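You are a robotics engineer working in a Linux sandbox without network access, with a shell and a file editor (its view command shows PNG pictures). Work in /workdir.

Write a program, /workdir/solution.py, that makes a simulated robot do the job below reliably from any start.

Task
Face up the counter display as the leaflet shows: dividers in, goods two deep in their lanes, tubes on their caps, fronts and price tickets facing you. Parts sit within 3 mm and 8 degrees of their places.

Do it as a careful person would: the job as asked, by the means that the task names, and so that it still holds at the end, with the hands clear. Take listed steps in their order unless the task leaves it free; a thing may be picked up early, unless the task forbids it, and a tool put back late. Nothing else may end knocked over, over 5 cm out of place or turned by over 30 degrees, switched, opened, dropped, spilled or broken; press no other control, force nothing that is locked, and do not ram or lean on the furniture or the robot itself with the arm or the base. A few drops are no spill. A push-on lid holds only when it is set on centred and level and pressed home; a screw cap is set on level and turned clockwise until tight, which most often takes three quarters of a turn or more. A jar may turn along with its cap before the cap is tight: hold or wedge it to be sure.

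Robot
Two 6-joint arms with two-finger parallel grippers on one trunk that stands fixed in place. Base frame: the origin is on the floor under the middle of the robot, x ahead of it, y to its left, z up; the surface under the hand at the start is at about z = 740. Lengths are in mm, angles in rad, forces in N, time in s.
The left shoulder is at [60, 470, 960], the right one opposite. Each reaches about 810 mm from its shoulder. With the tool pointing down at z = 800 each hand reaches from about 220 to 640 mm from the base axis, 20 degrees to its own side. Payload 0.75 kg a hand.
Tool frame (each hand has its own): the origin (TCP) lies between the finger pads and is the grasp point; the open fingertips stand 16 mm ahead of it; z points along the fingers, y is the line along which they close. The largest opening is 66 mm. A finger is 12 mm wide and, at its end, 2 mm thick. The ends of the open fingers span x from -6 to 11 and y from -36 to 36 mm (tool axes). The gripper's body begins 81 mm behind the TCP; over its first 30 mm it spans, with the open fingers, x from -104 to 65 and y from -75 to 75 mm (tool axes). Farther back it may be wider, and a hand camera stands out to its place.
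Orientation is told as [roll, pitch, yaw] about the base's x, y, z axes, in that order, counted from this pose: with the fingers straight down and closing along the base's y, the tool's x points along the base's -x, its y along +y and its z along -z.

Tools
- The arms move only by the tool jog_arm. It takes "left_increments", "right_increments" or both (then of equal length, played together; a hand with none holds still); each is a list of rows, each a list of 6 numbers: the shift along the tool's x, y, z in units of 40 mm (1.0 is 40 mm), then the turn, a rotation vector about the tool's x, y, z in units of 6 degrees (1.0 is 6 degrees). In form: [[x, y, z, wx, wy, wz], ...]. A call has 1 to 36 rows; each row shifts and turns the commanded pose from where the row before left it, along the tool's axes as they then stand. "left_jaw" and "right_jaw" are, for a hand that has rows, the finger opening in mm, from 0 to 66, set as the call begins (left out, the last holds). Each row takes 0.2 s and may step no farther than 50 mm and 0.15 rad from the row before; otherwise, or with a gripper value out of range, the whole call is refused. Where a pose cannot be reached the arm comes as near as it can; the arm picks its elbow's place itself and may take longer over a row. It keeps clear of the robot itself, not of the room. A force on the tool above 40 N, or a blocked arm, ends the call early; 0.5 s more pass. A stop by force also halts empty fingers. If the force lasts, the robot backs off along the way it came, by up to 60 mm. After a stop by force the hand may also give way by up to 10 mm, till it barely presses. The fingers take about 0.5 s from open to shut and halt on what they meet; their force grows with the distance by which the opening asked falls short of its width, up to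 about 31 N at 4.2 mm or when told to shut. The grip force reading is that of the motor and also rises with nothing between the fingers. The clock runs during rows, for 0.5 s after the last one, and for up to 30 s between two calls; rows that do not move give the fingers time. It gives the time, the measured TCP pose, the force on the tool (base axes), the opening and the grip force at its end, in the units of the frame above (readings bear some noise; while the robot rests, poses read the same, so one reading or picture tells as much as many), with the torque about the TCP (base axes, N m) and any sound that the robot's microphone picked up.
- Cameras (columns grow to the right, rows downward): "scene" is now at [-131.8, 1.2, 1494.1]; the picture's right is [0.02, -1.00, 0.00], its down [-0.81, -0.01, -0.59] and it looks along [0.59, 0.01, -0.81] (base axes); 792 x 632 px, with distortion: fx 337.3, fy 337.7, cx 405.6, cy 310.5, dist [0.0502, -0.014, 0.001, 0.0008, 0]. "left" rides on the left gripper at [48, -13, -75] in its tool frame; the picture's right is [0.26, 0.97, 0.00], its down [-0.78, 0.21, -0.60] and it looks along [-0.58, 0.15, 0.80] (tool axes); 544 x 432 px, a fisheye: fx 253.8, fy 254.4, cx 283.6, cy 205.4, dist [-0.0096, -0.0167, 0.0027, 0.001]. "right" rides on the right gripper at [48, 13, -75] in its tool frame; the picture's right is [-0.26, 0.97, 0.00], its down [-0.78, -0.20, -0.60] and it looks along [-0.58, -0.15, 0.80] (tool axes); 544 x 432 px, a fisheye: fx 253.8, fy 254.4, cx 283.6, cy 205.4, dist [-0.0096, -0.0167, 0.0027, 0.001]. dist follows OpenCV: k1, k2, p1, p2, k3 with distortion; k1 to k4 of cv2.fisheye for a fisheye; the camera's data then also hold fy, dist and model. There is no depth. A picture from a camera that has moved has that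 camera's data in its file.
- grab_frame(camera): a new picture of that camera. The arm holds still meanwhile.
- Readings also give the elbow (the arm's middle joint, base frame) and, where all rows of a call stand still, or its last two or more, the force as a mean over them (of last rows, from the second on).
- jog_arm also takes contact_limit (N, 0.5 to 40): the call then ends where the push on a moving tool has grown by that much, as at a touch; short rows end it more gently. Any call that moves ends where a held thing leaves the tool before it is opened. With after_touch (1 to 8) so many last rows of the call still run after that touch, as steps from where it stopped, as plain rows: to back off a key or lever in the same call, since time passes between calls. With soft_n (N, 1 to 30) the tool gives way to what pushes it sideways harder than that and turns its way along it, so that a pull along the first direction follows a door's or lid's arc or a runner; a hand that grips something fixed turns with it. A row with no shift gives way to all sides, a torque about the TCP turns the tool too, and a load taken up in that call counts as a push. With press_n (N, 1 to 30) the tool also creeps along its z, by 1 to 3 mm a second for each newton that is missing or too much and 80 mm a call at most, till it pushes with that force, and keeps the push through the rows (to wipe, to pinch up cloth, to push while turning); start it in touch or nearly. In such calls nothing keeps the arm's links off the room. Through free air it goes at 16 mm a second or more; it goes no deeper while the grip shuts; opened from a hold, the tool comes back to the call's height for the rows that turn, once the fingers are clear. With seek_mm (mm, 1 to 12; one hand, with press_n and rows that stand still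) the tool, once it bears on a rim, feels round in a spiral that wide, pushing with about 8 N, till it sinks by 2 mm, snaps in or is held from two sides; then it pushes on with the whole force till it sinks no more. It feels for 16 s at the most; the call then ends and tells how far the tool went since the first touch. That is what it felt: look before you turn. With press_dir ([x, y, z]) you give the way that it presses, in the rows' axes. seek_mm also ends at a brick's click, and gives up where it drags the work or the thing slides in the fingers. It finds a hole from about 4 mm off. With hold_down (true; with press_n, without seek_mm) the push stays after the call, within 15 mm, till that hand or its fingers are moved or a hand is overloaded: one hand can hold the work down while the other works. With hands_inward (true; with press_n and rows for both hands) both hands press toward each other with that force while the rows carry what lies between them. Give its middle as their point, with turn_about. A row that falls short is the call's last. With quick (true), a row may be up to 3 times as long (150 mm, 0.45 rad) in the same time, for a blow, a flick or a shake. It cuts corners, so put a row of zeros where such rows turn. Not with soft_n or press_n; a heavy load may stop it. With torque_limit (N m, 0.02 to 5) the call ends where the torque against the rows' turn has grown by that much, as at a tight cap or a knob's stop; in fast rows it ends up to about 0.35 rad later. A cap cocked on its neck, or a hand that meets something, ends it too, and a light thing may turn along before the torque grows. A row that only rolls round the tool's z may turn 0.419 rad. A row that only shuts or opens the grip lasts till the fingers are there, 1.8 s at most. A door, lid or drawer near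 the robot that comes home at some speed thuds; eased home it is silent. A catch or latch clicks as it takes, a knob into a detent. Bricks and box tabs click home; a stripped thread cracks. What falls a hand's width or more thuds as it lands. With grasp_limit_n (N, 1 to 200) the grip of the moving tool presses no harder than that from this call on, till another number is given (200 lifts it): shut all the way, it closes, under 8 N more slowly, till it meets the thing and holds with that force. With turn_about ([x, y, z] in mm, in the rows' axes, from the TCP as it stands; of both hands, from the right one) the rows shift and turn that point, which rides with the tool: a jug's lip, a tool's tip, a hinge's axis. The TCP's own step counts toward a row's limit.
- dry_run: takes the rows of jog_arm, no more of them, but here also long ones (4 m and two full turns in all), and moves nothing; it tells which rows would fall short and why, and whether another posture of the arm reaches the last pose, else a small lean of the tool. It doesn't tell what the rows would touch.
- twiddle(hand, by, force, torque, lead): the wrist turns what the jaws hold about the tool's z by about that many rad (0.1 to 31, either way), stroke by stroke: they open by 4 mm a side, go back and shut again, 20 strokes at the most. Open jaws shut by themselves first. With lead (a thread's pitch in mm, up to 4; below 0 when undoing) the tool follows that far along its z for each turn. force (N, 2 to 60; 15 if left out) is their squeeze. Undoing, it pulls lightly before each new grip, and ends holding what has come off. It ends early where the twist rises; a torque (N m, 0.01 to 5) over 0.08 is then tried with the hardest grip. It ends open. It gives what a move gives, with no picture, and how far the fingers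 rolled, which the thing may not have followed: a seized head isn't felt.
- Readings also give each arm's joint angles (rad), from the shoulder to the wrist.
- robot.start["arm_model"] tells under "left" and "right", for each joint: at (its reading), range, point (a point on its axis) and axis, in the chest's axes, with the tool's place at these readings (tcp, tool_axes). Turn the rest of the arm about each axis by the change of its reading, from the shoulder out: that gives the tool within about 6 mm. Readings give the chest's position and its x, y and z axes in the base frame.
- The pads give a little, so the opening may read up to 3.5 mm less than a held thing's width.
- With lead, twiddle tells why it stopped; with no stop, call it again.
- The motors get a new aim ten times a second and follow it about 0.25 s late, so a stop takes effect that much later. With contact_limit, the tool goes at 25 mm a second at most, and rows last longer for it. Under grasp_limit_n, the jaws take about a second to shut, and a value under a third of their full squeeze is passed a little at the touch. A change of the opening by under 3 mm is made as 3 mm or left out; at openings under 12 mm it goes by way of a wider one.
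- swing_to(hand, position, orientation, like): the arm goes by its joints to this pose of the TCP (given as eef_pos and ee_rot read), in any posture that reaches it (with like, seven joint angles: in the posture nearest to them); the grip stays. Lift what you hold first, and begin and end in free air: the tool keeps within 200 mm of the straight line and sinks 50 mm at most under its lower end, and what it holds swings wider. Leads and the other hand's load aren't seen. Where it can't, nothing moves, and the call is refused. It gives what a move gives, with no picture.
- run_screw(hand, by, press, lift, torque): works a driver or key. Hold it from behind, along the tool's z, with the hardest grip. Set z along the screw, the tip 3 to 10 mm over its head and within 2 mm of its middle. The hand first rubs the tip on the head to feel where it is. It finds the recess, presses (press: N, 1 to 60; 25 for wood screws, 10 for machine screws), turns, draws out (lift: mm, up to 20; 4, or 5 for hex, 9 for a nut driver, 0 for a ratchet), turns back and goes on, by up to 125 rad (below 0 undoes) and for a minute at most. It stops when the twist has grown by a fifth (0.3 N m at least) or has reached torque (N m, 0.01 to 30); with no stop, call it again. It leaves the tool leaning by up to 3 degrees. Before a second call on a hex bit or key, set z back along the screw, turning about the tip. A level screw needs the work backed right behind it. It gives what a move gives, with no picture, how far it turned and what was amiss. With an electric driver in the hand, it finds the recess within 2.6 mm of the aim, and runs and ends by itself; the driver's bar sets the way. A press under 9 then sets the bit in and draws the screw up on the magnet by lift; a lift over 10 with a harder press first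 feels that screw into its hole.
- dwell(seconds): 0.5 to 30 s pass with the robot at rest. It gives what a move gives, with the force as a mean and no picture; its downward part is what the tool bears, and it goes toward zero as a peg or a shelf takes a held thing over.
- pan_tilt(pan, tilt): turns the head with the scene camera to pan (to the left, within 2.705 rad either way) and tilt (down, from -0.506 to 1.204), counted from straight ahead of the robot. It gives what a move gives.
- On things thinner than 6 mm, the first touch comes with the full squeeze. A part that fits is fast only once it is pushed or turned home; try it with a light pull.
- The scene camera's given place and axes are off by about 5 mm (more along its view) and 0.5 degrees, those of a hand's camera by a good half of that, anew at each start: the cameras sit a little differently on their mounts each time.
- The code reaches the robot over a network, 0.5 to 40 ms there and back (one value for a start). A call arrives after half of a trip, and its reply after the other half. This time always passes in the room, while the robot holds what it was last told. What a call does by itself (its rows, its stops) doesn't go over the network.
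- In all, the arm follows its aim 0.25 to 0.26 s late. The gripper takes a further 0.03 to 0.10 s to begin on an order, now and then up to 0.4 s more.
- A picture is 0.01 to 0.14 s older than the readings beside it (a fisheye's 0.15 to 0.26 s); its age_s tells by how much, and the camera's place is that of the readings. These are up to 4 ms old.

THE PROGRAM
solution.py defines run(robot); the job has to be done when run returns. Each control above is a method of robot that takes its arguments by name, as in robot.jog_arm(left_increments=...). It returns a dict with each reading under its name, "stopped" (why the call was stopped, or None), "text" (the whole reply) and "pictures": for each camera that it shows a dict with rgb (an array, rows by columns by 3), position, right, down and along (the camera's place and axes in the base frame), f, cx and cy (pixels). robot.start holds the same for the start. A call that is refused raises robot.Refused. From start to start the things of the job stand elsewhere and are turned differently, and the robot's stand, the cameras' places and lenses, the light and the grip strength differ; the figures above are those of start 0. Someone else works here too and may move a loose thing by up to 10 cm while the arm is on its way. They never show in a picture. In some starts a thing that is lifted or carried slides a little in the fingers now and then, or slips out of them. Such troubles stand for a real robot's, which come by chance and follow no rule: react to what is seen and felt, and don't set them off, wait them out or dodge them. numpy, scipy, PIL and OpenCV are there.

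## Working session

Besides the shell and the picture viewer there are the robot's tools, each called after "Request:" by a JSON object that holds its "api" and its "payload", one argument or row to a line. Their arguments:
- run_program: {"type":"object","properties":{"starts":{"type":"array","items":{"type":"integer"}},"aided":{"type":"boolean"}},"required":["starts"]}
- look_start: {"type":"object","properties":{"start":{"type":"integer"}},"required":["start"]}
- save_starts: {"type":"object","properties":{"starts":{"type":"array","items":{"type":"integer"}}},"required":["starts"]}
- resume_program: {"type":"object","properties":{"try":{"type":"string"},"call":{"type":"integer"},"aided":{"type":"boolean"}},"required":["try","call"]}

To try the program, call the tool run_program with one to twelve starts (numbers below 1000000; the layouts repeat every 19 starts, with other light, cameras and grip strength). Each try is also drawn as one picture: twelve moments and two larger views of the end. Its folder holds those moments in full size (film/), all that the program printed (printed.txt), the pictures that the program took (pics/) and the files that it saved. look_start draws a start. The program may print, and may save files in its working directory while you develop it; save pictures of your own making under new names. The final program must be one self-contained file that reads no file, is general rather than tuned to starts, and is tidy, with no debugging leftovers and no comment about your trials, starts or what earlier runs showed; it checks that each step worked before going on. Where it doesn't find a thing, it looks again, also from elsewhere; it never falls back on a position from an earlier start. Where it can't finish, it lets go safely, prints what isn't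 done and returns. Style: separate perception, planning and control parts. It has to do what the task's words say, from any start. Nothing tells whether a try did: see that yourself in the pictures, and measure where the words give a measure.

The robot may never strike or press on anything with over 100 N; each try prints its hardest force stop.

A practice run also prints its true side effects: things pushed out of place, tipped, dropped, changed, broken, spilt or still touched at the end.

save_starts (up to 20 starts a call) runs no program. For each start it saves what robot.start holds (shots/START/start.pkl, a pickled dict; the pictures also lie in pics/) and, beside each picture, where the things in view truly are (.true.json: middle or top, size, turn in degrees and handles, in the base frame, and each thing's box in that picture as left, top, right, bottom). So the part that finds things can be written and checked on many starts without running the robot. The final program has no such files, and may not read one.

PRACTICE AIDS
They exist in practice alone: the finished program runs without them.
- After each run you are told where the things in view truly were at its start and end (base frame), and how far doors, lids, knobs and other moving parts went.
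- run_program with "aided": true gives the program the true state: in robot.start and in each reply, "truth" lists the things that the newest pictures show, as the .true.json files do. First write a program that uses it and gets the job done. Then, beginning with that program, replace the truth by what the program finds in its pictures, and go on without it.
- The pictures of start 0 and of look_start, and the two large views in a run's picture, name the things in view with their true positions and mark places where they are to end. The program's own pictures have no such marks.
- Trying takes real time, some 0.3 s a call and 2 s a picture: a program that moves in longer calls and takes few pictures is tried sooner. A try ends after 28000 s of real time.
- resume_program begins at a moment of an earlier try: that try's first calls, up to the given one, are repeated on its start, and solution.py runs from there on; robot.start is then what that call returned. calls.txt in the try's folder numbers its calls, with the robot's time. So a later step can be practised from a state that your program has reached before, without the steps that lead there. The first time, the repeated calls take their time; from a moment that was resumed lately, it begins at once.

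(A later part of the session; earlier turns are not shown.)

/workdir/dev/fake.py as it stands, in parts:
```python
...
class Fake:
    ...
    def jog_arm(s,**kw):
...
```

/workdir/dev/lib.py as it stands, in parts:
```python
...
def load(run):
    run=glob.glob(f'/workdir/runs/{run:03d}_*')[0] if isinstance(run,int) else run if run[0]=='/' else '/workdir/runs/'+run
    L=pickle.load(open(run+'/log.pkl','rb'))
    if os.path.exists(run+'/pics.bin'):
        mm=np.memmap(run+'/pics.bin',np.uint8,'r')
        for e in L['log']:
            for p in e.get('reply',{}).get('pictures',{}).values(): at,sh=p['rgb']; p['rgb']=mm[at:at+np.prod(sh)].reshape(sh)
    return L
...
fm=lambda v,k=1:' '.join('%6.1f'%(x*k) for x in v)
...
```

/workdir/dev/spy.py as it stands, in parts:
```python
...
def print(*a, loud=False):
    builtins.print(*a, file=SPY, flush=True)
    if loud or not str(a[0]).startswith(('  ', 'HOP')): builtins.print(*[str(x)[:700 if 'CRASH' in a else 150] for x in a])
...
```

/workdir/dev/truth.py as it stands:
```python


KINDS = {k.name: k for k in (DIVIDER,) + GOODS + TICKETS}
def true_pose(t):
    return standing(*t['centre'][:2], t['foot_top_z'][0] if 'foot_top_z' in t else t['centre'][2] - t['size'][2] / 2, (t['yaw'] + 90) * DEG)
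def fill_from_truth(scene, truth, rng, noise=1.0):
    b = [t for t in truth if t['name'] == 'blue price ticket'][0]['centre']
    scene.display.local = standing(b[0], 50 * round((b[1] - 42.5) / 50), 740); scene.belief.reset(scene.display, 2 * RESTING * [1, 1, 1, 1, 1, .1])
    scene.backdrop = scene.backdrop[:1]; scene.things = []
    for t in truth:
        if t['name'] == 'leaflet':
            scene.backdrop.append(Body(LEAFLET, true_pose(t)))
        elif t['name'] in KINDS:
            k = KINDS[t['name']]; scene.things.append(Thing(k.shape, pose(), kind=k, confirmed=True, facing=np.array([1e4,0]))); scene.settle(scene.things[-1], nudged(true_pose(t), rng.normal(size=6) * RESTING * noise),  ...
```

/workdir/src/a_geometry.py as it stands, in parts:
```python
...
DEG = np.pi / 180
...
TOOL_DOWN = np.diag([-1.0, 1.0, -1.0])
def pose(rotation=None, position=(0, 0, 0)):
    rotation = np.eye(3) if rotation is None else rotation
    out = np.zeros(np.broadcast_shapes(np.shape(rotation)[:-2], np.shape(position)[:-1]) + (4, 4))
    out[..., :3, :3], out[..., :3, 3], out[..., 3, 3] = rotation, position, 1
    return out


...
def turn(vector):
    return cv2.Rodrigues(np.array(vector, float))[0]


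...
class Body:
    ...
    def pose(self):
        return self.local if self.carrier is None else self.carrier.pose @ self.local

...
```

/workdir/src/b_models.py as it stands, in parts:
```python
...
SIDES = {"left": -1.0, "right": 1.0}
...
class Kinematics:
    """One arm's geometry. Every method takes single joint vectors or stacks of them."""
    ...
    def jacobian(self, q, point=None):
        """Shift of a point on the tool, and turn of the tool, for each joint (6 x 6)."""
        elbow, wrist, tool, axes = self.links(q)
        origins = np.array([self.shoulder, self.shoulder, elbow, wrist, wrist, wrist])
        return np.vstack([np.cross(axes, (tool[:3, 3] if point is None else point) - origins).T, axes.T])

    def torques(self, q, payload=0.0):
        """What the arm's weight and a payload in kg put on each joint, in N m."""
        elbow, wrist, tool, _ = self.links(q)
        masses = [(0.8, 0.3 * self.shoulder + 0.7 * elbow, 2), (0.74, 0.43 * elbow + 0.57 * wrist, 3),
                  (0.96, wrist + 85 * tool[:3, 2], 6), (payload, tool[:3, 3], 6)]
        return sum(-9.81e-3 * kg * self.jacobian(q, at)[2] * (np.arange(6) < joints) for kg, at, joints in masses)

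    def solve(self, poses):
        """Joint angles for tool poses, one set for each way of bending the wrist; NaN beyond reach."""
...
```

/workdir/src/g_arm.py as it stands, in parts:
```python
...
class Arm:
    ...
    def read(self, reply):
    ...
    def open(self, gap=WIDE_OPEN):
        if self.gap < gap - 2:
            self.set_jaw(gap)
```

```bash
cd /workdir && cat > dev/an27.py <<'EOF'
import sys; exec(open('/workdir/dev/lib.py').read())
L=load(sys.argv[1]); cmd={h:None for h in SIDES}; K={h:Kinematics(h) for h in SIDES}; jaw={h:66 for h in SIDES}; pq={}; a,b=int(sys.argv[3]),int(sys.argv[4]); t0=0
for i,e in enumerate(L['log'],1):
    r=e.get('reply'); kw=e['kw']
    if not r or 't' not in r: continue
    dt=r['t']-t0; t0=r['t']
    if e['name'] not in('jog_arm','swing_to'): continue
    if e['name']=='swing_to': cmd[kw['hand']]=pose(Rotation.from_euler('xyz',kw['orientation']).as_matrix()@TOOL_DOWN,kw['position']); continue
    h=[h for h in SIDES if h+'_increments' in kw][0]; jaw[h]=kw.get(h+'_jaw',jaw[h])
    if cmd[h] is None: continue
    for row in kw[h+'_increments']: row=np.array(row); cmd[h]=cmd[h]@pose(turn(row[3:]*6*DEG),row[:3]*40)
    q=np.delete(r[h+'_joint angles'],2); o=K[h].solve(cmd[h]); c=o[np.argmin(np.abs(o-q).max(1))]; tq=K[h].torques(q,0.1*(jaw[h]==0))[1]
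    F=np.r_[r[h+'_force'],np.array(r[h+'_moment'])*1000]; tau=K[h].jacobian(q).T@F/1000
    if h[0]==sys.argv[2] and a<=i<=b and (abs(tq)>10 or b-a<80) and h in pq and (q[1]<pq[h][1]-.04 or b-a<80): print(i,'t %.0f dt %.1f'%(r['t'],dt),len(kw[h+'_increments']),'jaw',jaw[h],'q2 %.3f -> %.3f lag'%(pq[h][1],q[1]),fm((q-c)[:3],1000),'tq %.1f'%tq,'ext',fm(tau[:3]),'q',q)
    pq[h]=q
EOF
python dev/an27.py 022_start34 l 1 1000; echo; python dev/an27.py 022_start34 l 715 740;
```

```text
38 t 107 dt 3.7 16 jaw 0.0 q2 0.911 -> 0.810 lag    0.7   32.5    8.6 tq 10.3 ext    0.0   -0.5   -2.2 q [ 1.17  0.81  0.96 -0.02  1.35 -0.93]
125 t 286 dt 2.7 11 jaw 28.0 q2 1.049 -> 0.948 lag    0.3   34.2   19.0 tq 10.4 ext    0.6   -0.7   -2.2 q [ 0.91  0.95  0.81 -0.33  1.15  0.98]
128 t 290 dt 4.4 11 jaw 28.0 q2 0.948 -> 0.857 lag    1.1   26.9   26.4 tq 10.1 ext    0.2    1.3    0.5 q [ 0.93  0.86  0.85 -0.32  1.21  0.99]
619 t 1372 dt 3.7 16 jaw 0.0 q2 0.909 -> 0.707 lag    0.8   42.8   14.1 tq 10.5 ext   -0.1    1.8    1.3 q [ 1.41  0.71  1.12  2.02 -0.69  1.34]
685 t 1539 dt 3.8 16 jaw 0.0 q2 1.066 -> 0.894 lag    1.6   99.0   17.7 tq 11.0 ext    1.4    5.2    1.7 q [ 1.26  0.89  1.08  1.58 -0.73  1.76]
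686 t 1543 dt 3.5 17 jaw 0.0 q2 0.894 -> 0.820 lag  212.7  364.1 -129.2 tq 10.9 ext    0.4    0.6    1.5 q [ 1.13  0.82  1.17  1.4  -0.29  1.79]
705 t 1586 dt 2.7 11 jaw 28.0 q2 1.082 -> 0.887 lag    0.5   30.9   14.9 tq 10.4 ext    0.1    0.6    0.6 q [ 1.24  0.89  0.98  1.78 -0.71  1.58]
725 t 1634 dt 3.7 16 jaw 0.0 q2 1.096 -> 0.920 lag    0.7  103.8    1.2 tq 11.1 ext    1.2    5.9    1.6 q [ 1.27  0.92  1.01 -1.52  0.71 -1.44]
726 t 1639 dt 4.3 18 jaw 0.0 q2 0.920 -> 0.625 lag   -0.5   36.1   17.9 tq 10.1 ext    0.4    1.9    1.4 q [ 0.84  0.62  1.26 -1.52 -0.72 -1.79]

717 t 1620 dt 3.5 12 jaw 28.0 q2 0.775 -> 0.934 lag   -0.7   24.2   15.2 tq 10.6 ext    0.1   -0.0   -0.4 q [ 1.25  0.93  0.98 -1.58  0.67 -1.37]
719 t 1622 dt 1.9 5 jaw 28.0 q2 0.934 -> 0.934 lag   -0.7   16.9   15.2 tq 10.5 ext   -0.4   -0.2    0.6 q [ 1.25  0.93  0.98 -1.58  0.68 -1.38]
720 t 1625 dt 2.5 10 jaw 28.0 q2 0.934 -> 1.077 lag    0.6   19.0   34.3 tq 11.0 ext    0.2    0.4    0.2 q [ 1.21  1.08  0.74 -1.46  0.64 -1.54]
721 t 1626 dt 1.5 5 jaw 28.0 q2 1.077 -> 1.087 lag   -1.4   14.4   25.8 tq 11.1 ext   -0.5    0.1    0.4 q [ 1.21  1.09  0.71 -1.45  0.65 -1.55]
722 t 1628 dt 1.5 5 jaw 28.0 q2 1.087 -> 1.094 lag    0.6   15.1   16.8 tq 11.1 ext   -0.8   -0.3    0.1 q [ 1.21  1.09  0.7  -1.44  0.65 -1.57]
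723 t 1629 dt 1.5 5 jaw 28.0 q2 1.094 -> 1.094 lag    0.6   15.1    4.2 tq 11.1 ext   -1.3   -1.8   -0.1 q [ 1.21  1.09  0.7  -1.43  0.66 -1.58]
724 t 1631 dt 1.6 4 jaw 0.0 q2 1.094 -> 1.096 lag   -1.4   17.1    4.2 tq 11.8 ext   -0.6   -0.9    0.0 q [ 1.21  1.1   0.7  -1.43  0.66 -1.58]
725 t 1634 dt 3.7 16 jaw 0.0 q2 1.096 -> 0.920 lag    0.7  103.8    1.2 tq 11.1 ext    1.2    5.9    1.6 q [ 1.27  0.92  1.01 -1.52  0.71 -1.44]
726 t 1639 dt 4.3 18 jaw 0.0 q2 0.920 -> 0.625 lag   -0.5   36.1   17.9 tq 10.1 ext    0.4    1.9    1.4 q [ 0.84  0.62  1.26 -1.52 -0.72 -1.79]
727 t 1642 dt 3.2 13 jaw 0.0 q2 0.625 -> 0.283 lag   -4.5   27.4   19.3 tq 7.0 ext   -0.3    2.0    0.8 q [ 0.48  0.28  1.85 -1.64 -1.41 -2.04]
728 t 1645 dt 3.1 13 jaw 0.0 q2 0.283 -> 0.356 lag    0.7   24.1    6.6 tq 7.6 ext    0.3    1.1    0.8 q [ 0.02  0.36  1.69 -1.82 -1.44 -2.06]
736 t 1673 dt 2.6 10 jaw 0.0 q2 0.356 -> 0.187 lag   -0.3   31.9    7.0 tq 7.0 ext   -1.1    1.1   -0.7 q [ 0.17  0.19  1.52 -2.07 -1.51 -1.6 ]
737 t 1676 dt 2.4 9 jaw 0.0 q2 0.187 -> 0.278 lag   -0.6   17.5   12.0 tq 7.4 ext    0.8    1.3    1.4 q [ 0.08  0.28  1.61 -2.05 -1.36 -1.84]
```

```bash
cd /workdir && cat > dev/an28.py <<'EOF'
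import sys; exec(open('/workdir/dev/lib.py').read())
for run in sys.argv[1:]:
    if not os.path.exists(run+'/log.pkl'): continue
    L=load(os.path.abspath(run)); cmd={h:None for h in SIDES}; K={h:Kinematics(h) for h in SIDES}; jaw={h:66 for h in SIDES}; pq={}; out=[]; mx={h:0 for h in SIDES}; shut=None
    for i,e in enumerate(L['log'],1):
        r=e.get('reply'); kw=e['kw']
        if not r or e['name'] not in('jog_arm','swing_to'): continue
        if e['name']=='swing_to': cmd[kw['hand']]=pose(Rotation.from_euler('xyz',kw['orientation']).as_matrix()@TOOL_DOWN,kw['position']); continue
        h=[h for h in SIDES if h+'_increments' in kw][0]; jaw[h]=kw.get(h+'_jaw',jaw[h])
        if cmd[h] is None: continue
        for row in kw[h+'_increments']: row=np.array(row); cmd[h]=cmd[h]@pose(turn(row[3:]*6*DEG),row[:3]*40)
        if 'out of reach' in r['text']: cmd[h]=None; continue
        q=np.delete(r[h+'_joint angles'],2); o=K[h].solve(cmd[h]); c=o[np.argmin(np.abs(o-q).max(1))]
        F=np.r_[r[h+'_force'],np.array(r[h+'_moment'])*1000]; tau=K[h].jacobian(q).T@F/1000; t0=K[h].torques(q,0)[1]
        mx[h]=max(mx[h],t0+tau[1])
        if shut==i-1 and K[h].torques(pq[h],.1)[1]>10.9: out.append('%s%d %.1f>%.1f:%.0f'%(h[0],i,K[h].torques(pq[h],.1)[1],K[h].torques(q,.1)[1],1000*(q-c)[1]))
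        if kw.get(h+'_jaw')==0: shut=i
        pq[h]=q
    print(run[-11:],'max motor',fm(mx.values()),'|',*out,sep=' ')
EOF
python dev/an28.py runs/019* runs/020* runs/021* runs/022* 2>&1 | cut -c1-260
```

```text
/019_start0 max motor   13.0   12.5 |
/019_start2 max motor   11.1   11.6 |
/019_start3 max motor   10.3   11.3 |
/019_start4 max motor   12.0   10.3 |
/019_start5 max motor   10.2   11.5 |
/020_start1 max motor   13.2   14.4 | r303 11.2>10.4:31 r366 11.0>10.2:25 l602 11.2>10.3:44 r1075 11.5>10.7:35 l1318 11.3>10.8:46
/020_start3 max motor   12.5   12.1 | l107 11.2>10.4:36 l702 11.1>10.2:41 r821 10.9>10.0:45
/020_start4 max motor   12.8   12.2 | l145 10.9>10.3:40 l197 11.6>10.5:37 l622 11.4>10.7:41
/020_start5 max motor   13.6   13.3 | r316 11.4>10.8:47 r467 11.1>10.8:153 r488 11.7>10.8:35 r548 10.9>10.0:38 l656 11.0>10.4:39
/020_start6 max motor   13.6   12.9 | r321 11.2>10.4:37 r508 11.5>10.7:35 r662 11.5>10.7:42 r750 11.0>10.7:32
021_start26 max motor    9.0   11.2 |
021_start27 max motor   13.5   13.5 | l160 11.1>10.1:44 r662 11.0>10.4:38
021_start28 max motor   12.5   12.8 | r341 11.0>10.5:39 r404 11.0>10.4:34
021_start29 max motor   13.8   13.0 | r237 11.3>10.4:35
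021_start30 max motor   13.4   12.9 | r477 11.5>10.7:48 r568 10.9>10.8:44 l734 11.1>10.6:38
022_start31 max motor   13.7   12.4 | r80 11.2>10.7:39 l276 11.0>10.5:41 l369 11.0>10.5:38 l433 10.9>10.4:42 l816 11.5>11.0:46
022_start32 max motor   13.3   12.4 | l243 11.1>10.7:36
022_start33 max motor   12.2   12.0 | l115 11.5>11.0:34 r546 11.0>10.1:43
022_start34 max motor   16.3   12.6 | r146 11.7>10.7:32 l619 11.3>10.5:43 r652 11.0>10.4:49 l685 11.7>11.0:99 l725 11.8>11.1:104
022_start38 max motor   13.1   13.6 | r609 11.0>10.8:27 r650 11.0>10.8:30
022_start45 max motor   12.5   11.9 | r143 11.5>10.6:39 r248 11.1>10.3:43
```

```bash
cd /workdir && sed -n 680,690p runs/022_start34/calls.txt; cat > solution.py <<'EOF'
import numpy as np
from scipy.spatial.transform import Rotation
def run(robot):
    def say(tag, r):
        print(tag, r['t'], r['left_eef_pos'], r['left_joint angles'], 'F', r['left_force'], r.get('left_mean force'), r['left_finger_gap'], r['stopped'])
    r = robot.start; say('start', r)
    def move(r, d, n, **k):
        R = Rotation.from_euler('xyz', r['left_ee_rot']).as_matrix() @ np.diag([-1., 1, -1])
        return robot.jog_arm(left_increments=[list(R.T @ np.array(d) / n / 40) + [0, 0, 0]] * n + [[0] * 6] * 3, **k)
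    for i in range(8):
        r = move(r, (0, 0, 12), 2); say('up', r)
    print([(t['name'], t['centre'], t['tilt']) for t in robot.grab_frame(camera='scene')['truth'] if 'orange tube' in t['name']])
    for i in range(3):
        r = robot.dwell(seconds=2); say('dwell', r)
    for i in range(8):
        r = move(r, (0, 0, -12), 2); say('down', r)
    r = move(r, (0, 0, 0), 2, left_jaw=28); say('open', r)
    for i in range(6):
        r = move(r, (0, 0, 12), 2); say('up', r)
EOF
```

```text
680 1529.0 s jog_arm
681 1529.0 s grab_frame
682 1531.3 s jog_arm
683 1533.8 s jog_arm
684 1535.3 s jog_arm
685 1539.1 s jog_arm
686 1542.6 s jog_arm
687 1543.5 s swing_to
688 1546.0 s jog_arm
689 1550.7 s jog_arm
690 1551.5 s swing_to
```

Request:
{"api": "resume_program", "payload": {
  "try": "022_start34",
  "call": 684,
  "aided": true
}}

```text
start 34: the program ran to its end; ended at 1578 s after 27 calls; force stops 0; side effects: fu orange front is still touched; picture: runs/023_start34/film.png
truly, at the start (base frame, mm): lane divider middle [290.0, 235.0, 767.0], turned 151.0 degrees; lane divider middle [285.0, -36.0, 767.0], turned 151.0 degrees; lane divider middle [407.0, 74.0, 767.0], turned 6.0 degrees; orange tube middle [610.0, 348.0, 835.0], turned -36.0 degrees; orange tube middle [640.0, -167.0, 835.0], turned 59.0 degrees; orange price ticket middle [358.0, -28.0, 770.0], turned -90.0 degrees; navy tube middle [370.0, -192.0, 840.0], turned 68.0 degrees; navy tube middle [608.0, 478.0, 840.0], turned 30.0 degrees; blue price ticket middle [358.0, 142.0, 770.0], turned -90.0 degrees; white tube middle [444.0, 414.0, 825.0], turned -75.0 degrees; white tube middle [638.0, -2.0, 825.0], turned 75.0 degrees; white price ticket middle [358.0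, 227.0, 770.0], turned -90.0 degrees; green serum box middle [352.0, -297.0, 807.0], turned 145.0 degrees; green serum box middle [420.0, 512.0, 807.0], turned -89.0 degrees; green price ticket middle [358.0, 57.0, 770.0], turned -90.0 degrees
truly, at the end (base frame, mm): lane divider middle [525.0, 100.0, 787.0], turned 90.0 degrees; lane divider middle [526.0, 180.0, 787.0], turned -90.0 degrees; lane divider middle [525.0, 20.0, 787.0], turned 90.0 degrees; orange tube middle [551.0, 220.0, 865.0], turned -91.0 degrees; orange tube middle [447.0, -154.0, 856.0], turned -30.0 degrees; orange price ticket middle [358.0, -28.0, 770.0], turned -90.0 degrees; navy tube middle [493.0, 139.0, 870.0], turned -90.0 degrees; navy tube middle [552.0, 140.0, 870.0], turned -90.0 degrees; blue price ticket middle [358.0, 142.0, 770.0], turned -90.0 degrees; white tube middle [549.0, 59.0, 855.0], turned -90.0 degrees; white tube middle [495.0, 59.0, 855.0], turned -90.0 degrees; white price ticket middle [358.0, 227.0, 770.0], turned -90.0 degrees; green serum box middle [495.0, -20.0, 837.0], turned -90.0 degrees; green serum box middle [551.0, -19.0, 837.0], turned -90.0 degrees; green price ticket middle [358.0, 57.0, 770.0], turned -90.0 degrees; leaflet middle [798.0, 127.0, 873.0], turned -85.0 degrees
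[-1.12, 3.66, -2.24] 6.3 None
[('orange tube', [551.0, 220.0, 865.0], 0), ('orange tube', [451.0, -156.0, 836.0], 4)]
dwell 1549.7 [439.9, -157.1, 925.6] [1.197, 1.051, 0.0, 0.724, 1.888, -0.717, 1.346] F [0.2, 3.8, -2.4] [-1.33, 4.31, -2.78] 6.3 None
dwell 1552.2 [440.1, -157.3, 926.1] [1.197, 1.051, 0.0, 0.724, 1.89, -0.717, 1.346] F [-0.7, 2.5, -2.7] [-0.84, 2.81, -2.71] 6.3 None
dwell 1554.7 [440.1, -157.5, 926.8] [1.197, 1.051, 0.0, 0.723, 1.89, -0.719, 1.346] F [-0.8, 1.0, -3.3] [-0.67, 2.1, -2.63] 6.3 None
down 1556.2 [441.0, -157.4, 929.0] [1.197, 1.051, 0.0, 0.723, 1.871, -0.719, 1.372] F [-0.4, 1.1, -1.0] [-0.73, 1.6, -0.5] 6.3 None
down 1557.7 [441.5, -158.7, 924.2] [1.197, 1.061, 0.0, 0.724, 1.84, -0.71, 1.408] F [0.8, -2.3, 1.3] [0.36, -2.13, 0.69] 6.3 None
down 1559.2 [442.2, -159.7, 924.2] [1.197, 1.065, 0.0, 0.731, 1.796, -0.703, 1.452] F [0.6, -3.2, 6.3] [1.06, -2.59, 5.76] 6.3 None
down 1560.7 [443.4, -160.1, 923.7] [1.196, 1.07, 0.0, 0.731, 1.77, -0.7, 1.475] F [-3.2, 7.4, 9.9] [-2.94, 6.95, 10.56] 6.3 None
down 1562.2 [444.2, -160.7, 923.5] [1.196, 1.075, 0.0, 0.731, 1.735, -0.698, 1.515] F [1.9, -1.5, 13.0] [1.45, -2.39, 12.85] 6.3 None
down 1563.8 [444.6, -161.4, 923.5] [1.196, 1.079, 0.0, 0.738, 1.693, -0.695, 1.559] F [2.0, -2.5, 17.6] [1.33, -3.26, 17.1] 6.3 None
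down 1565.3 [445.0, -161.8, 923.4] [1.196, 1.082, 0.0, 0.742, 1.662, -0.693, 1.593] F [0.9, 0.9, 20.4] [0.12, -0.1, 19.9] 6.3 None
down 1566.8 [445.5, -162.6, 923.4] [1.196, 1.086, 0.0, 0.744, 1.635, -0.693, 1.621] F [-3.1, 8.9, 23.8] [-3.34, 8.39, 24.16] 6.3 None
open 1569.0 [443.3, -157.1, 863.7] [1.194, 1.159, 0.0, 0.749, 1.662, -0.682, 1.627] F [2.7, -3.2, 7.3] [1.3, -0.58, 7.43] 27.9 None
up 1570.5 [442.3, -155.6, 863.9] [1.194, 1.148, 0.0, 0.766, 1.672, -0.681, 1.623] F [5.4, -10.0, 3.7] [4.81, -10.27, 3.55] 27.9 None
up 1572.0 [440.1, -154.4, 863.9] [1.196, 1.134, 0.0, 0.78, 1.695, -0.681, 1.6] F [5.1, -9.8, -0.1] [4.68, -10.07, 0.3] 27.9 None
up 1573.5 [438.7, -154.0, 864.1] [1.196, 1.129, 0.0, 0.78, 1.731, -0.681, 1.555] F [1.6, -6.0, -2.6] [3.2, -6.18, -2.52] 27.9 None
up 1575.0 [437.7, -152.9, 864.2] [1.197, 1.122, 0.0, 0.785, 1.754, -0.684, 1.525] F [5.4, -9.7, -6.7] [4.77, -10.96, -5.81] 27.9 None
up 1576.5 [437.2, -152.8, 871.4] [1.197, 1.107, 0.0, 0.787, 1.782, -0.688, 1.491] F [3.7, -8.0, -6.6] [3.57, -8.67, -6.82] 27.9 None
up 1578.1 [437.4, -152.4, 884.9] [1.197, 1.082, 0.0, 0.792, 1.799, -0.691, 1.466] F [5.3, -10.2, -6.5] [4.7, -11.18, -6.54] 27.9 None
```

```bash
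cd /workdir && ls -la src dev && wc -l src/*.py && cat src/g_arm.py
```

```text
dev:
total 122700
drwxr-xr-x  2 agent agent     4096 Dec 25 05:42 .
drwxr-xr-x 10 agent agent     4096 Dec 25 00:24 ..
-rw-r--r--  1 agent agent     1047 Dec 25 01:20 an10.py
-rw-r--r--  1 agent agent     1368 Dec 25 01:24 an11.py
-rw-r--r--  1 agent agent     1819 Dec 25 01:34 an12.py
-rw-r--r--  1 agent agent     2040 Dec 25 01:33 an13.py
-rw-r--r--  1 agent agent     1063 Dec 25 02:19 an14.py
-rw-r--r--  1 agent agent     2314 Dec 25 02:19 an15.py
-rw-r--r--  1 agent agent     1377 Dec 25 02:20 an16.py
-rw-r--r--  1 agent agent     1218 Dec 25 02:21 an17.py
-rw-r--r--  1 agent agent      776 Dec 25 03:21 an18.py
-rw-r--r--  1 agent agent     1719 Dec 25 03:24 an19.py
-rw-r--r--  1 agent agent     1433 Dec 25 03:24 an20.py
-rw-r--r--  1 agent agent     2038 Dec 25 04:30 an21.py
-rw-r--r--  1 agent agent     1809 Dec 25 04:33 an22.py
-rw-r--r--  1 agent agent      848 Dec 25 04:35 an23.py
-rw-r--r--  1 agent agent     1579 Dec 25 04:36 an24.py
-rw-r--r--  1 agent agent     2180 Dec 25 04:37 an25.py
-rw-r--r--  1 agent agent     1165 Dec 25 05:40 an26.py
-rw-r--r--  1 agent agent     1292 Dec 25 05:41 an27.py
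-rw-r--r--  1 agent agent     1432 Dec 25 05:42 an28.py
-rw-r--r--  1 agent agent      508 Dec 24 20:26 an3.py
-rw-r--r--  1 agent agent      729 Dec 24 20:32 an4.py
-rw-r--r--  1 agent agent      421 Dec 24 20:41 an5.py
-rw-r--r--  1 agent agent     2516 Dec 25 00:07 an6.py
-rw-r--r--  1 agent agent     1118 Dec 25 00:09 an7.py
-rw-r--r--  1 agent agent     2019 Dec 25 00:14 an8.py
-rw-r--r--  1 agent agent     1394 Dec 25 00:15 an9.py
-rw-r--r--  1 agent agent     1971 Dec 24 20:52 ba.py
-rw-r--r--  1 agent agent     3679 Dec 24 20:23 ba0.py
-rw-r--r--  1 agent agent     2907 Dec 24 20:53 ba_b.py
-rw-r--r--  1 agent agent     1096 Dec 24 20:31 ba_d.py
-rw-r--r--  1 agent agent      852 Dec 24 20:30 ba_f.py
-rw-r--r--  1 agent agent     1459 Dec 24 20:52 ba_t.py
-rwxr-xr-x  1 agent agent       77 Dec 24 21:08 bx.sh
-rw-r--r--  1 agent agent      758 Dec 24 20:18 chk.py
-rw-r--r--  1 agent agent     1491 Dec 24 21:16 cmds.py
-rw-r--r--  1 agent agent     1821 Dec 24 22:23 cs.py
-rw-r--r--  1 agent agent     1576 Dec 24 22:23 cs2.py
-rw-r--r--  1 agent agent     2844 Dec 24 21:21 dba.py
-rw-r--r--  1 agent agent     1002 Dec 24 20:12 e1.py
-rw-r--r--  1 agent agent     1003 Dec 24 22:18 e10.py
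-rw-r--r--  1 agent agent     1428 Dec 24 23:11 e11.py
-rw-r--r--  1 agent agent     2543 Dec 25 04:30 e12.py
-rw-r--r--  1 agent agent     1839 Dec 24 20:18 e2.py
-rw-r--r--  1 agent agent     1708 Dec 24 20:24 e3.py
-rw-r--r--  1 agent agent     4148 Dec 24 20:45 e4.py
-rw-r--r--  1 agent agent     1072 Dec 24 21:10 e5.py
-rw-r--r--  1 agent agent     1076 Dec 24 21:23 e6.py
-rw-r--r--  1 agent agent      795 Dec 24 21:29 e7.py
-rw-r--r--  1 agent agent      871 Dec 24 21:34 e8.py
-rw-r--r--  1 agent agent     2790 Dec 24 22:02 e9.py
-rw-r--r--  1 agent agent     7092 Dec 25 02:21 e_.py
-rw-r--r--  1 agent agent      162 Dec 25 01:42 ed.py
-rw-r--r--  1 agent agent    44210 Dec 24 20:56 err1.pkl
-rw-r--r--  1 agent agent     2855 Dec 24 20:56 err1.py
-rw-r--r--  1 agent agent     2545 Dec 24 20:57 err2.py
-rw-r--r--  1 agent agent     3000 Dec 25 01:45 fake.py
-rw-r--r--  1 agent agent      447 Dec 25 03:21 hop.py
-rw-r--r--  1 agent agent     2647 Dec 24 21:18 intr.py
-rw-r--r--  1 agent agent     1062 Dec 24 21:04 lag.py
-rw-r--r--  1 agent agent     1934 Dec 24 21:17 lag2.py
-rw-r--r--  1 agent agent     1085 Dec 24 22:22 lf.py
-rw-r--r--  1 agent agent     7768 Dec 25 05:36 lib.py
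-rw-r--r--  1 agent agent  3396918 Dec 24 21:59 log.pkl
-rw-r--r--  1 agent agent     7196 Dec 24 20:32 mdl.py
-rw-r--r--  1 agent agent      674 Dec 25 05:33 mem.py
-rw-r--r--  1 agent agent 35328128 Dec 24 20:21 plan.npy
-rw-r--r--  1 agent agent 35328128 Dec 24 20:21 plan2.npy
-rw-r--r--  1 agent agent      645 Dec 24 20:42 plate.py
-rw-r--r--  1 agent agent     1748 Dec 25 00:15 post.py
-rw-r--r--  1 agent agent       72 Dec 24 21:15 q.py
-rw-r--r--  1 agent agent     1272 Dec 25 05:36 rec.py
-rw-r--r--  1 agent agent      788 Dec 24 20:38 rect_hand.py
-rw-r--r--  1 agent agent      422 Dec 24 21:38 rs.py
-rw-r--r--  1 agent agent     2965 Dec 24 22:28 s1.py
-rw-r--r--  1 agent agent    40453 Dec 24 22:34 s2.pkl
-rw-r--r--  1 agent agent     1568 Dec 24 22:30 s2.py
-rw-r--r--  1 agent agent 51074066 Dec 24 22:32 s3.pkl
-rw-r--r--  1 agent agent     2022 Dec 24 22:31 s3.py
-rw-r--r--  1 agent agent     1557 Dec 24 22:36 s4.py
-rw-r--r--  1 agent agent     7292 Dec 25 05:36 spy.py
-rw-r--r--  1 agent agent      533 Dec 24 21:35 st1.py
-rw-r--r--  1 agent agent      638 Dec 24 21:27 st2.py
-rw-r--r--  1 agent agent     1475 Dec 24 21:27 st3.py
-rw-r--r--  1 agent agent      748 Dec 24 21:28 st4.py
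-rw-r--r--  1 agent agent      606 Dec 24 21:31 st5.py
-rw-r--r--  1 agent agent      730 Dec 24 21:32 st6.py
-rw-r--r--  1 agent agent      940 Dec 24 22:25 sup.py
-rw-r--r--  1 agent agent      517 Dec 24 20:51 t1.py
-rw-r--r--  1 agent agent     3262 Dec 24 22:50 t2.py
-rw-r--r--  1 agent agent      746 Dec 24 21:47 t3.py
-rw-r--r--  1 agent agent     1429 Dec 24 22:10 t4.py
-rw-r--r--  1 agent agent     1586 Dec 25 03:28 t5.py
-rw-r--r--  1 agent agent      425 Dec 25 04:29 t6.py
-rw-r--r--  1 agent agent      627 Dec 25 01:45 tickets.py
-rw-r--r--  1 agent agent      929 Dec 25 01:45 truth.py
-rw-r--r--  1 agent agent    10172 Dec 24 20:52 tubes.pkl
-rw-r--r--  1 agent agent     1254 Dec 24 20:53 unwrap.py
-rw-r--r--  1 agent agent     7667 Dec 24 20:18 xlib.py

src:
total 160
drwxr-xr-x  2 agent agent  4096 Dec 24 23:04 .
drwxr-xr-x 10 agent agent  4096 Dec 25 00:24 ..
-rw-r--r--  1 agent agent 11400 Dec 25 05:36 a_geometry.py
-rw-r--r--  1 agent agent  7172 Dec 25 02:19 b_models.py
-rw-r--r--  1 agent agent 15359 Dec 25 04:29 b_things.py
-rw-r--r--  1 agent agent 14315 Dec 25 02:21 c_vision.py
-rw-r--r--  1 agent agent  5531 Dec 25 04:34 c_watch.py
-rw-r--r--  1 agent agent 12258 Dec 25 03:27 d_belief.py
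-rw-r--r--  1 agent agent 10840 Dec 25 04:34 d_finder.py
-rw-r--r--  1 agent agent  5320 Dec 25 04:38 e_paths.py
-rw-r--r--  1 agent agent 20260 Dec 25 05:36 f_plans.py
-rw-r--r--  1 agent agent  9491 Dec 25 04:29 g_arm.py
-rw-r--r--  1 agent agent  6542 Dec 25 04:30 h_rig.py
-rw-r--r--  1 agent agent 11832 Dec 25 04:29 i_carry.py
-rw-r--r--  1 agent agent  4816 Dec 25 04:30 j_job.py
   275 src/a_geometry.py
   139 src/b_models.py
   309 src/b_things.py
   278 src/c_vision.py
   114 src/c_watch.py
   253 src/d_belief.py
   198 src/d_finder.py
   101 src/e_paths.py
   338 src/f_plans.py
   206 src/g_arm.py
   137 src/h_rig.py
   246 src/i_carry.py
   111 src/j_job.py
  2705 total


# ======================================================================
# Control: one arm
# ======================================================================

SAG_PER_TORQUE = np.array([0.0, 2.85, 1.55, 11.0, 5.0, 0.0]) * 1e-3
SAG_PER_LOAD = np.array([0.0, 10.0, 8.0, 10.0, 10.0, 0.0]) * 1e-3
PLAY = np.array([3.0, 8.5, 6.0, 3.8, 3.8, 3.6]) * 1e-3
PLAY_PER_TORQUE = np.array([0.0, 1.4, 0.7, 0.0, 0.0, 0.0]) * 1e-3
SCATTER = np.array([0.7, 1.6, 1.8, 1.2, 1.5, 1.2]) * 1e-3
JOINT_SETS = np.array(list(itertools.product((0.0, 1.0), repeat=6))[1:])
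MISS_WEIGHT = np.array([1.0, 1.0, 0.3, 22.0, 22.0, 40.0])
SHOULDER = np.eye(6)[1]
LEAST_BEND = 0.068
MOST_STRAIN = 22.0


class Trouble(Exception):
    """A step did not work as planned."""


class FellShort(Trouble):
    """An arm came to rest before the end of its rows, without having met anything."""


class Slipped(Trouble):
    """What a hand held has left its grip."""


def off_straight(last, aims):
    """The aims, changed so that the wrist keeps off its straight posture or steps across it in one row."""
    def bent(aim, angle):
        return np.r_[aim[:4], np.copysign(max(abs(angle), LEAST_BEND), angle), aim[5]]

    for aim in aims:
        if aim[4] * last[4] < 0:
            middle = last + (aim - last) * last[4] / (last[4] - aim[4])
            yield from (bent(middle, np.copysign(0, end[4])) for end in (last, aim))
        last = bent(aim, aim[4])
        yield last


class Arm:
    """Moves one arm through true postures, leading its motors by their errors, sag and friction."""

    def __init__(self, robot, sense):
        self.robot, self.sense = robot, sense
        self.hand, self.model = sense.name, sense.model
        self.drift, self.aim = np.zeros(6), None
        self.read(robot.start)

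    @property
    def q(self):
        return self.sense.q

    @property
    def pose(self):
        return self.sense.body.pose

    def read(self, reply):
        turned = Rotation.from_euler("xyz", reply[f"{self.hand}_ee_rot"]).as_matrix()
        self.reading = pose(turned @ TOOL_DOWN, reply[f"{self.hand}_eef_pos"])
        self.gap = float(reply[f"{self.hand}_finger_gap"])
        q = np.delete(np.array(reply[f"{self.hand}_joint angles"], float), 2)
        weight = np.array([1, 1, 1, 120, 120, 120])[:, None]
        slope = self.model.jacobian(q) * weight
        miss = difference(self.reading, self.model.tool(q)) * weight[:, 0]
        self.sense.motors = q + np.linalg.solve(slope.T @ slope + 3000 * np.eye(6), slope.T @ miss)
        self.sense.body.shape = hand_shape(round(self.gap))
        self.sense.update()
        if reply.get("stopped"):
            self.aim = None
            raise (Slipped if "left the tool" in reply["stopped"] else Trouble)(f"the {self.hand} arm was stopped: {reply['stopped']}")
        if "out of reach" in reply["text"]:
            self.aim = None
            raise FellShort(f"the {self.hand} arm did not get there")

    def sag(self, q):
        """How far the joints rest beyond their aim in the middle of their play."""
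        own, loaded = self.model.torques(q), self.model.torques(q, self.sense.payload)
        return SAG_PER_TORQUE * own + SAG_PER_LOAD * (loaded - own) + self.drift

    def play(self, q):
        """How far an aim may stray either way before friction lets the joint follow."""
        return PLAY + PLAY_PER_TORQUE * np.abs(self.model.torques(q, self.sense.payload))

    def rest(self):
        """The present aim; after a stop it is set anew where the motors are."""
        if self.aim is None:
            with suppress(Trouble):
                self.swing(self.sense.motors - self.sag(self.sense.motors))
        return self.sense.motors if self.aim is None else self.aim

    def strain(self):
        """How far the tool is held above the height at which its aim would leave it in free air."""
        motors = self.sense.motors
        return (self.model.tool(motors) - self.model.tool(self.rest() + self.sag(motors)))[2, 3]

    def jog(self, aims, **options):
        """Send motor aims as rows of tool increments, and give the arm time to settle."""
        rows, self.aim = [], self.rest()
        for aim in off_straight(self.aim, aims + 2 * aims[-1:]):
            for count in itertools.count(1):
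                poses = self.model.tool(np.linspace(self.aim, aim, count + 1))
                steps = inverse(poses[:-1]) @ poses[1:]
                steps = np.c_[steps[:, :3, 3], turn_vector(steps[:, :3, :3])]
                if np.all(np.linalg.norm(steps.reshape(-1, 2, 3), axis=2) < (48, 0.145)):
                    break
            rows += (steps / np.repeat([40, 6 * DEG], 3)).tolist()
            self.aim = aim
        for first in range(0, len(rows), 36):
            self.read(self.robot.jog_arm(**{f"{self.hand}_increments": rows[first:first + 36]}, **options))

    def swing(self, aim):
        goal = self.model.tool(aim)
        try:
            reply = self.robot.swing_to(
                hand=self.hand, position=goal[:3, 3].tolist(), like=np.insert(aim, 2, 0).tolist(),
                orientation=Rotation.from_matrix(goal[:3, :3] @ TOOL_DOWN).as_euler("xyz").tolist())
        except self.robot.Refused as refusal:
            raise Trouble(f"the {self.hand} arm cannot go there: {refusal}") from None
        self.aim = aim
        self.read(reply)

    def follow(self, postures):
        """Pass through postures, one a row, and rest in the middle of the joints' play."""
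        rest = self.rest()
        offset = rest - self.sense.motors + self.sag(self.sense.motors)
        start, aims, way = self.sense.motors, [], np.zeros(6)
        last = start.copy()
        for q in map(self.sense.motors_for, postures):
            moves = np.abs(q - last) > 8e-4
            way[moves], last[moves] = np.sign(q - last)[moves], q[moves]
            middle = q - self.sag(q) + offset * np.exp(-np.linalg.norm(q - start) / 0.06)
            if not aims:
                aims.append(rest + way * self.play(q))
            aims.append(middle + way * self.play(q))
        self.jog(aims + [aims[-1], middle])
        return np.abs(way) * (self.sense.motors - q)

    def slide(self, *poses, step=8.0):
        """Move the tool along straight lines through poses."""
        path = [self.q]
        for goal in poses:
            line = self.model.line(path[-1], goal, step)
            if line is None:
                raise Trouble(f"the {self.hand} arm cannot follow a straight line there")
            path += list(line)
        self.follow(path[1:])

    def travel(self, postures):
        """Go straight from posture to posture."""
        for goal in postures:
            start = self.q
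            tools = self.model.tool(np.linspace(start, goal, 20))
            steps = inverse(tools[:-1]) @ tools[1:]
            count = 2 + int(max(np.linalg.norm(steps[:, :3, 3], axis=1).sum() / 35,
                                np.linalg.norm(turn_vector(steps[:, :3, :3]), axis=1).sum() / 0.11,
                                np.abs(goal - start).max() / 0.15))
            part = np.arange(1, count + 1) / count
            miss = self.follow(start + (part - np.sin(2 * np.pi * part) / 20)[:, None] * (goal - start))
            self.drift += 0.08 * np.clip(miss, -0.02, 0.02)

    def miss(self, goal, point, height=0.0):
        """How far a point of the tool is from where the goal pose has it, and what each joint does to that.

        With a height, the point is to hover that high, such that the shoulder alone would lower it there.
        """
        at = transform(self.pose, point)
        slope = self.model.jacobian(self.q, at)
        miss, mix = np.r_[transform(goal, point) - at, difference(goal, self.pose)[3:]], np.eye(6)
        if height:
            mix[:, 2] = -slope[:, 1] / slope[2, 1]
            mix[2, 2] = 1
        mix *= MISS_WEIGHT[:, None]
        return mix @ miss + height * MISS_WEIGHT * np.eye(6)[2], mix @ slope

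    def trim(self, goal, point, within, height=0.0, tries=8):
        """Edge toward a goal, each time with the few joints that promise to end nearest."""
        for _ in range(tries):
            miss, slope = self.miss(goal, point, height)
            if np.linalg.norm(miss) < within:
                break
            slopes = slope * JOINT_SETS[:, None, :]
            steps = np.linalg.solve(np.swapaxes(slopes, 1, 2) @ slopes + 300 * np.eye(6), (miss @ slopes)[..., None])[..., 0]
            left = np.sum((steps @ slope.T - miss) ** 2, 1) + np.sum((slopes * SCATTER) ** 2, (1, 2))
            step = 0.85 * steps[np.argmin(left)]
            middle = self.rest() + step
            self.jog([middle + 0.85 * np.sign(step) * self.play(self.q)] * 2 + [middle])
            if self.strain() > MOST_STRAIN:
                self.aim = None
                raise Trouble(f"the {self.hand} hand is held up by something")

    def lower(self, distance, point):
        """Lower a point of the tool, or raise it, with the shoulder alone."""
        step = -distance / self.model.jacobian(self.q, transform(self.pose, point))[2, 1] * SHOULDER
        start, lead = self.rest(), np.sign(step) * self.play(self.q)
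        self.jog(list(np.linspace(start, start + step, 2 + int(abs(distance) / 3)) + lead) + [start + step + lead, start + step])

    def set_jaw(self, gap):
        self.jog([self.rest()] * 2, **{f"{self.hand}_jaw": float(gap)})

    def open(self, gap=WIDE_OPEN):
        if self.gap < gap - 2:
            self.set_jaw(gap)
```

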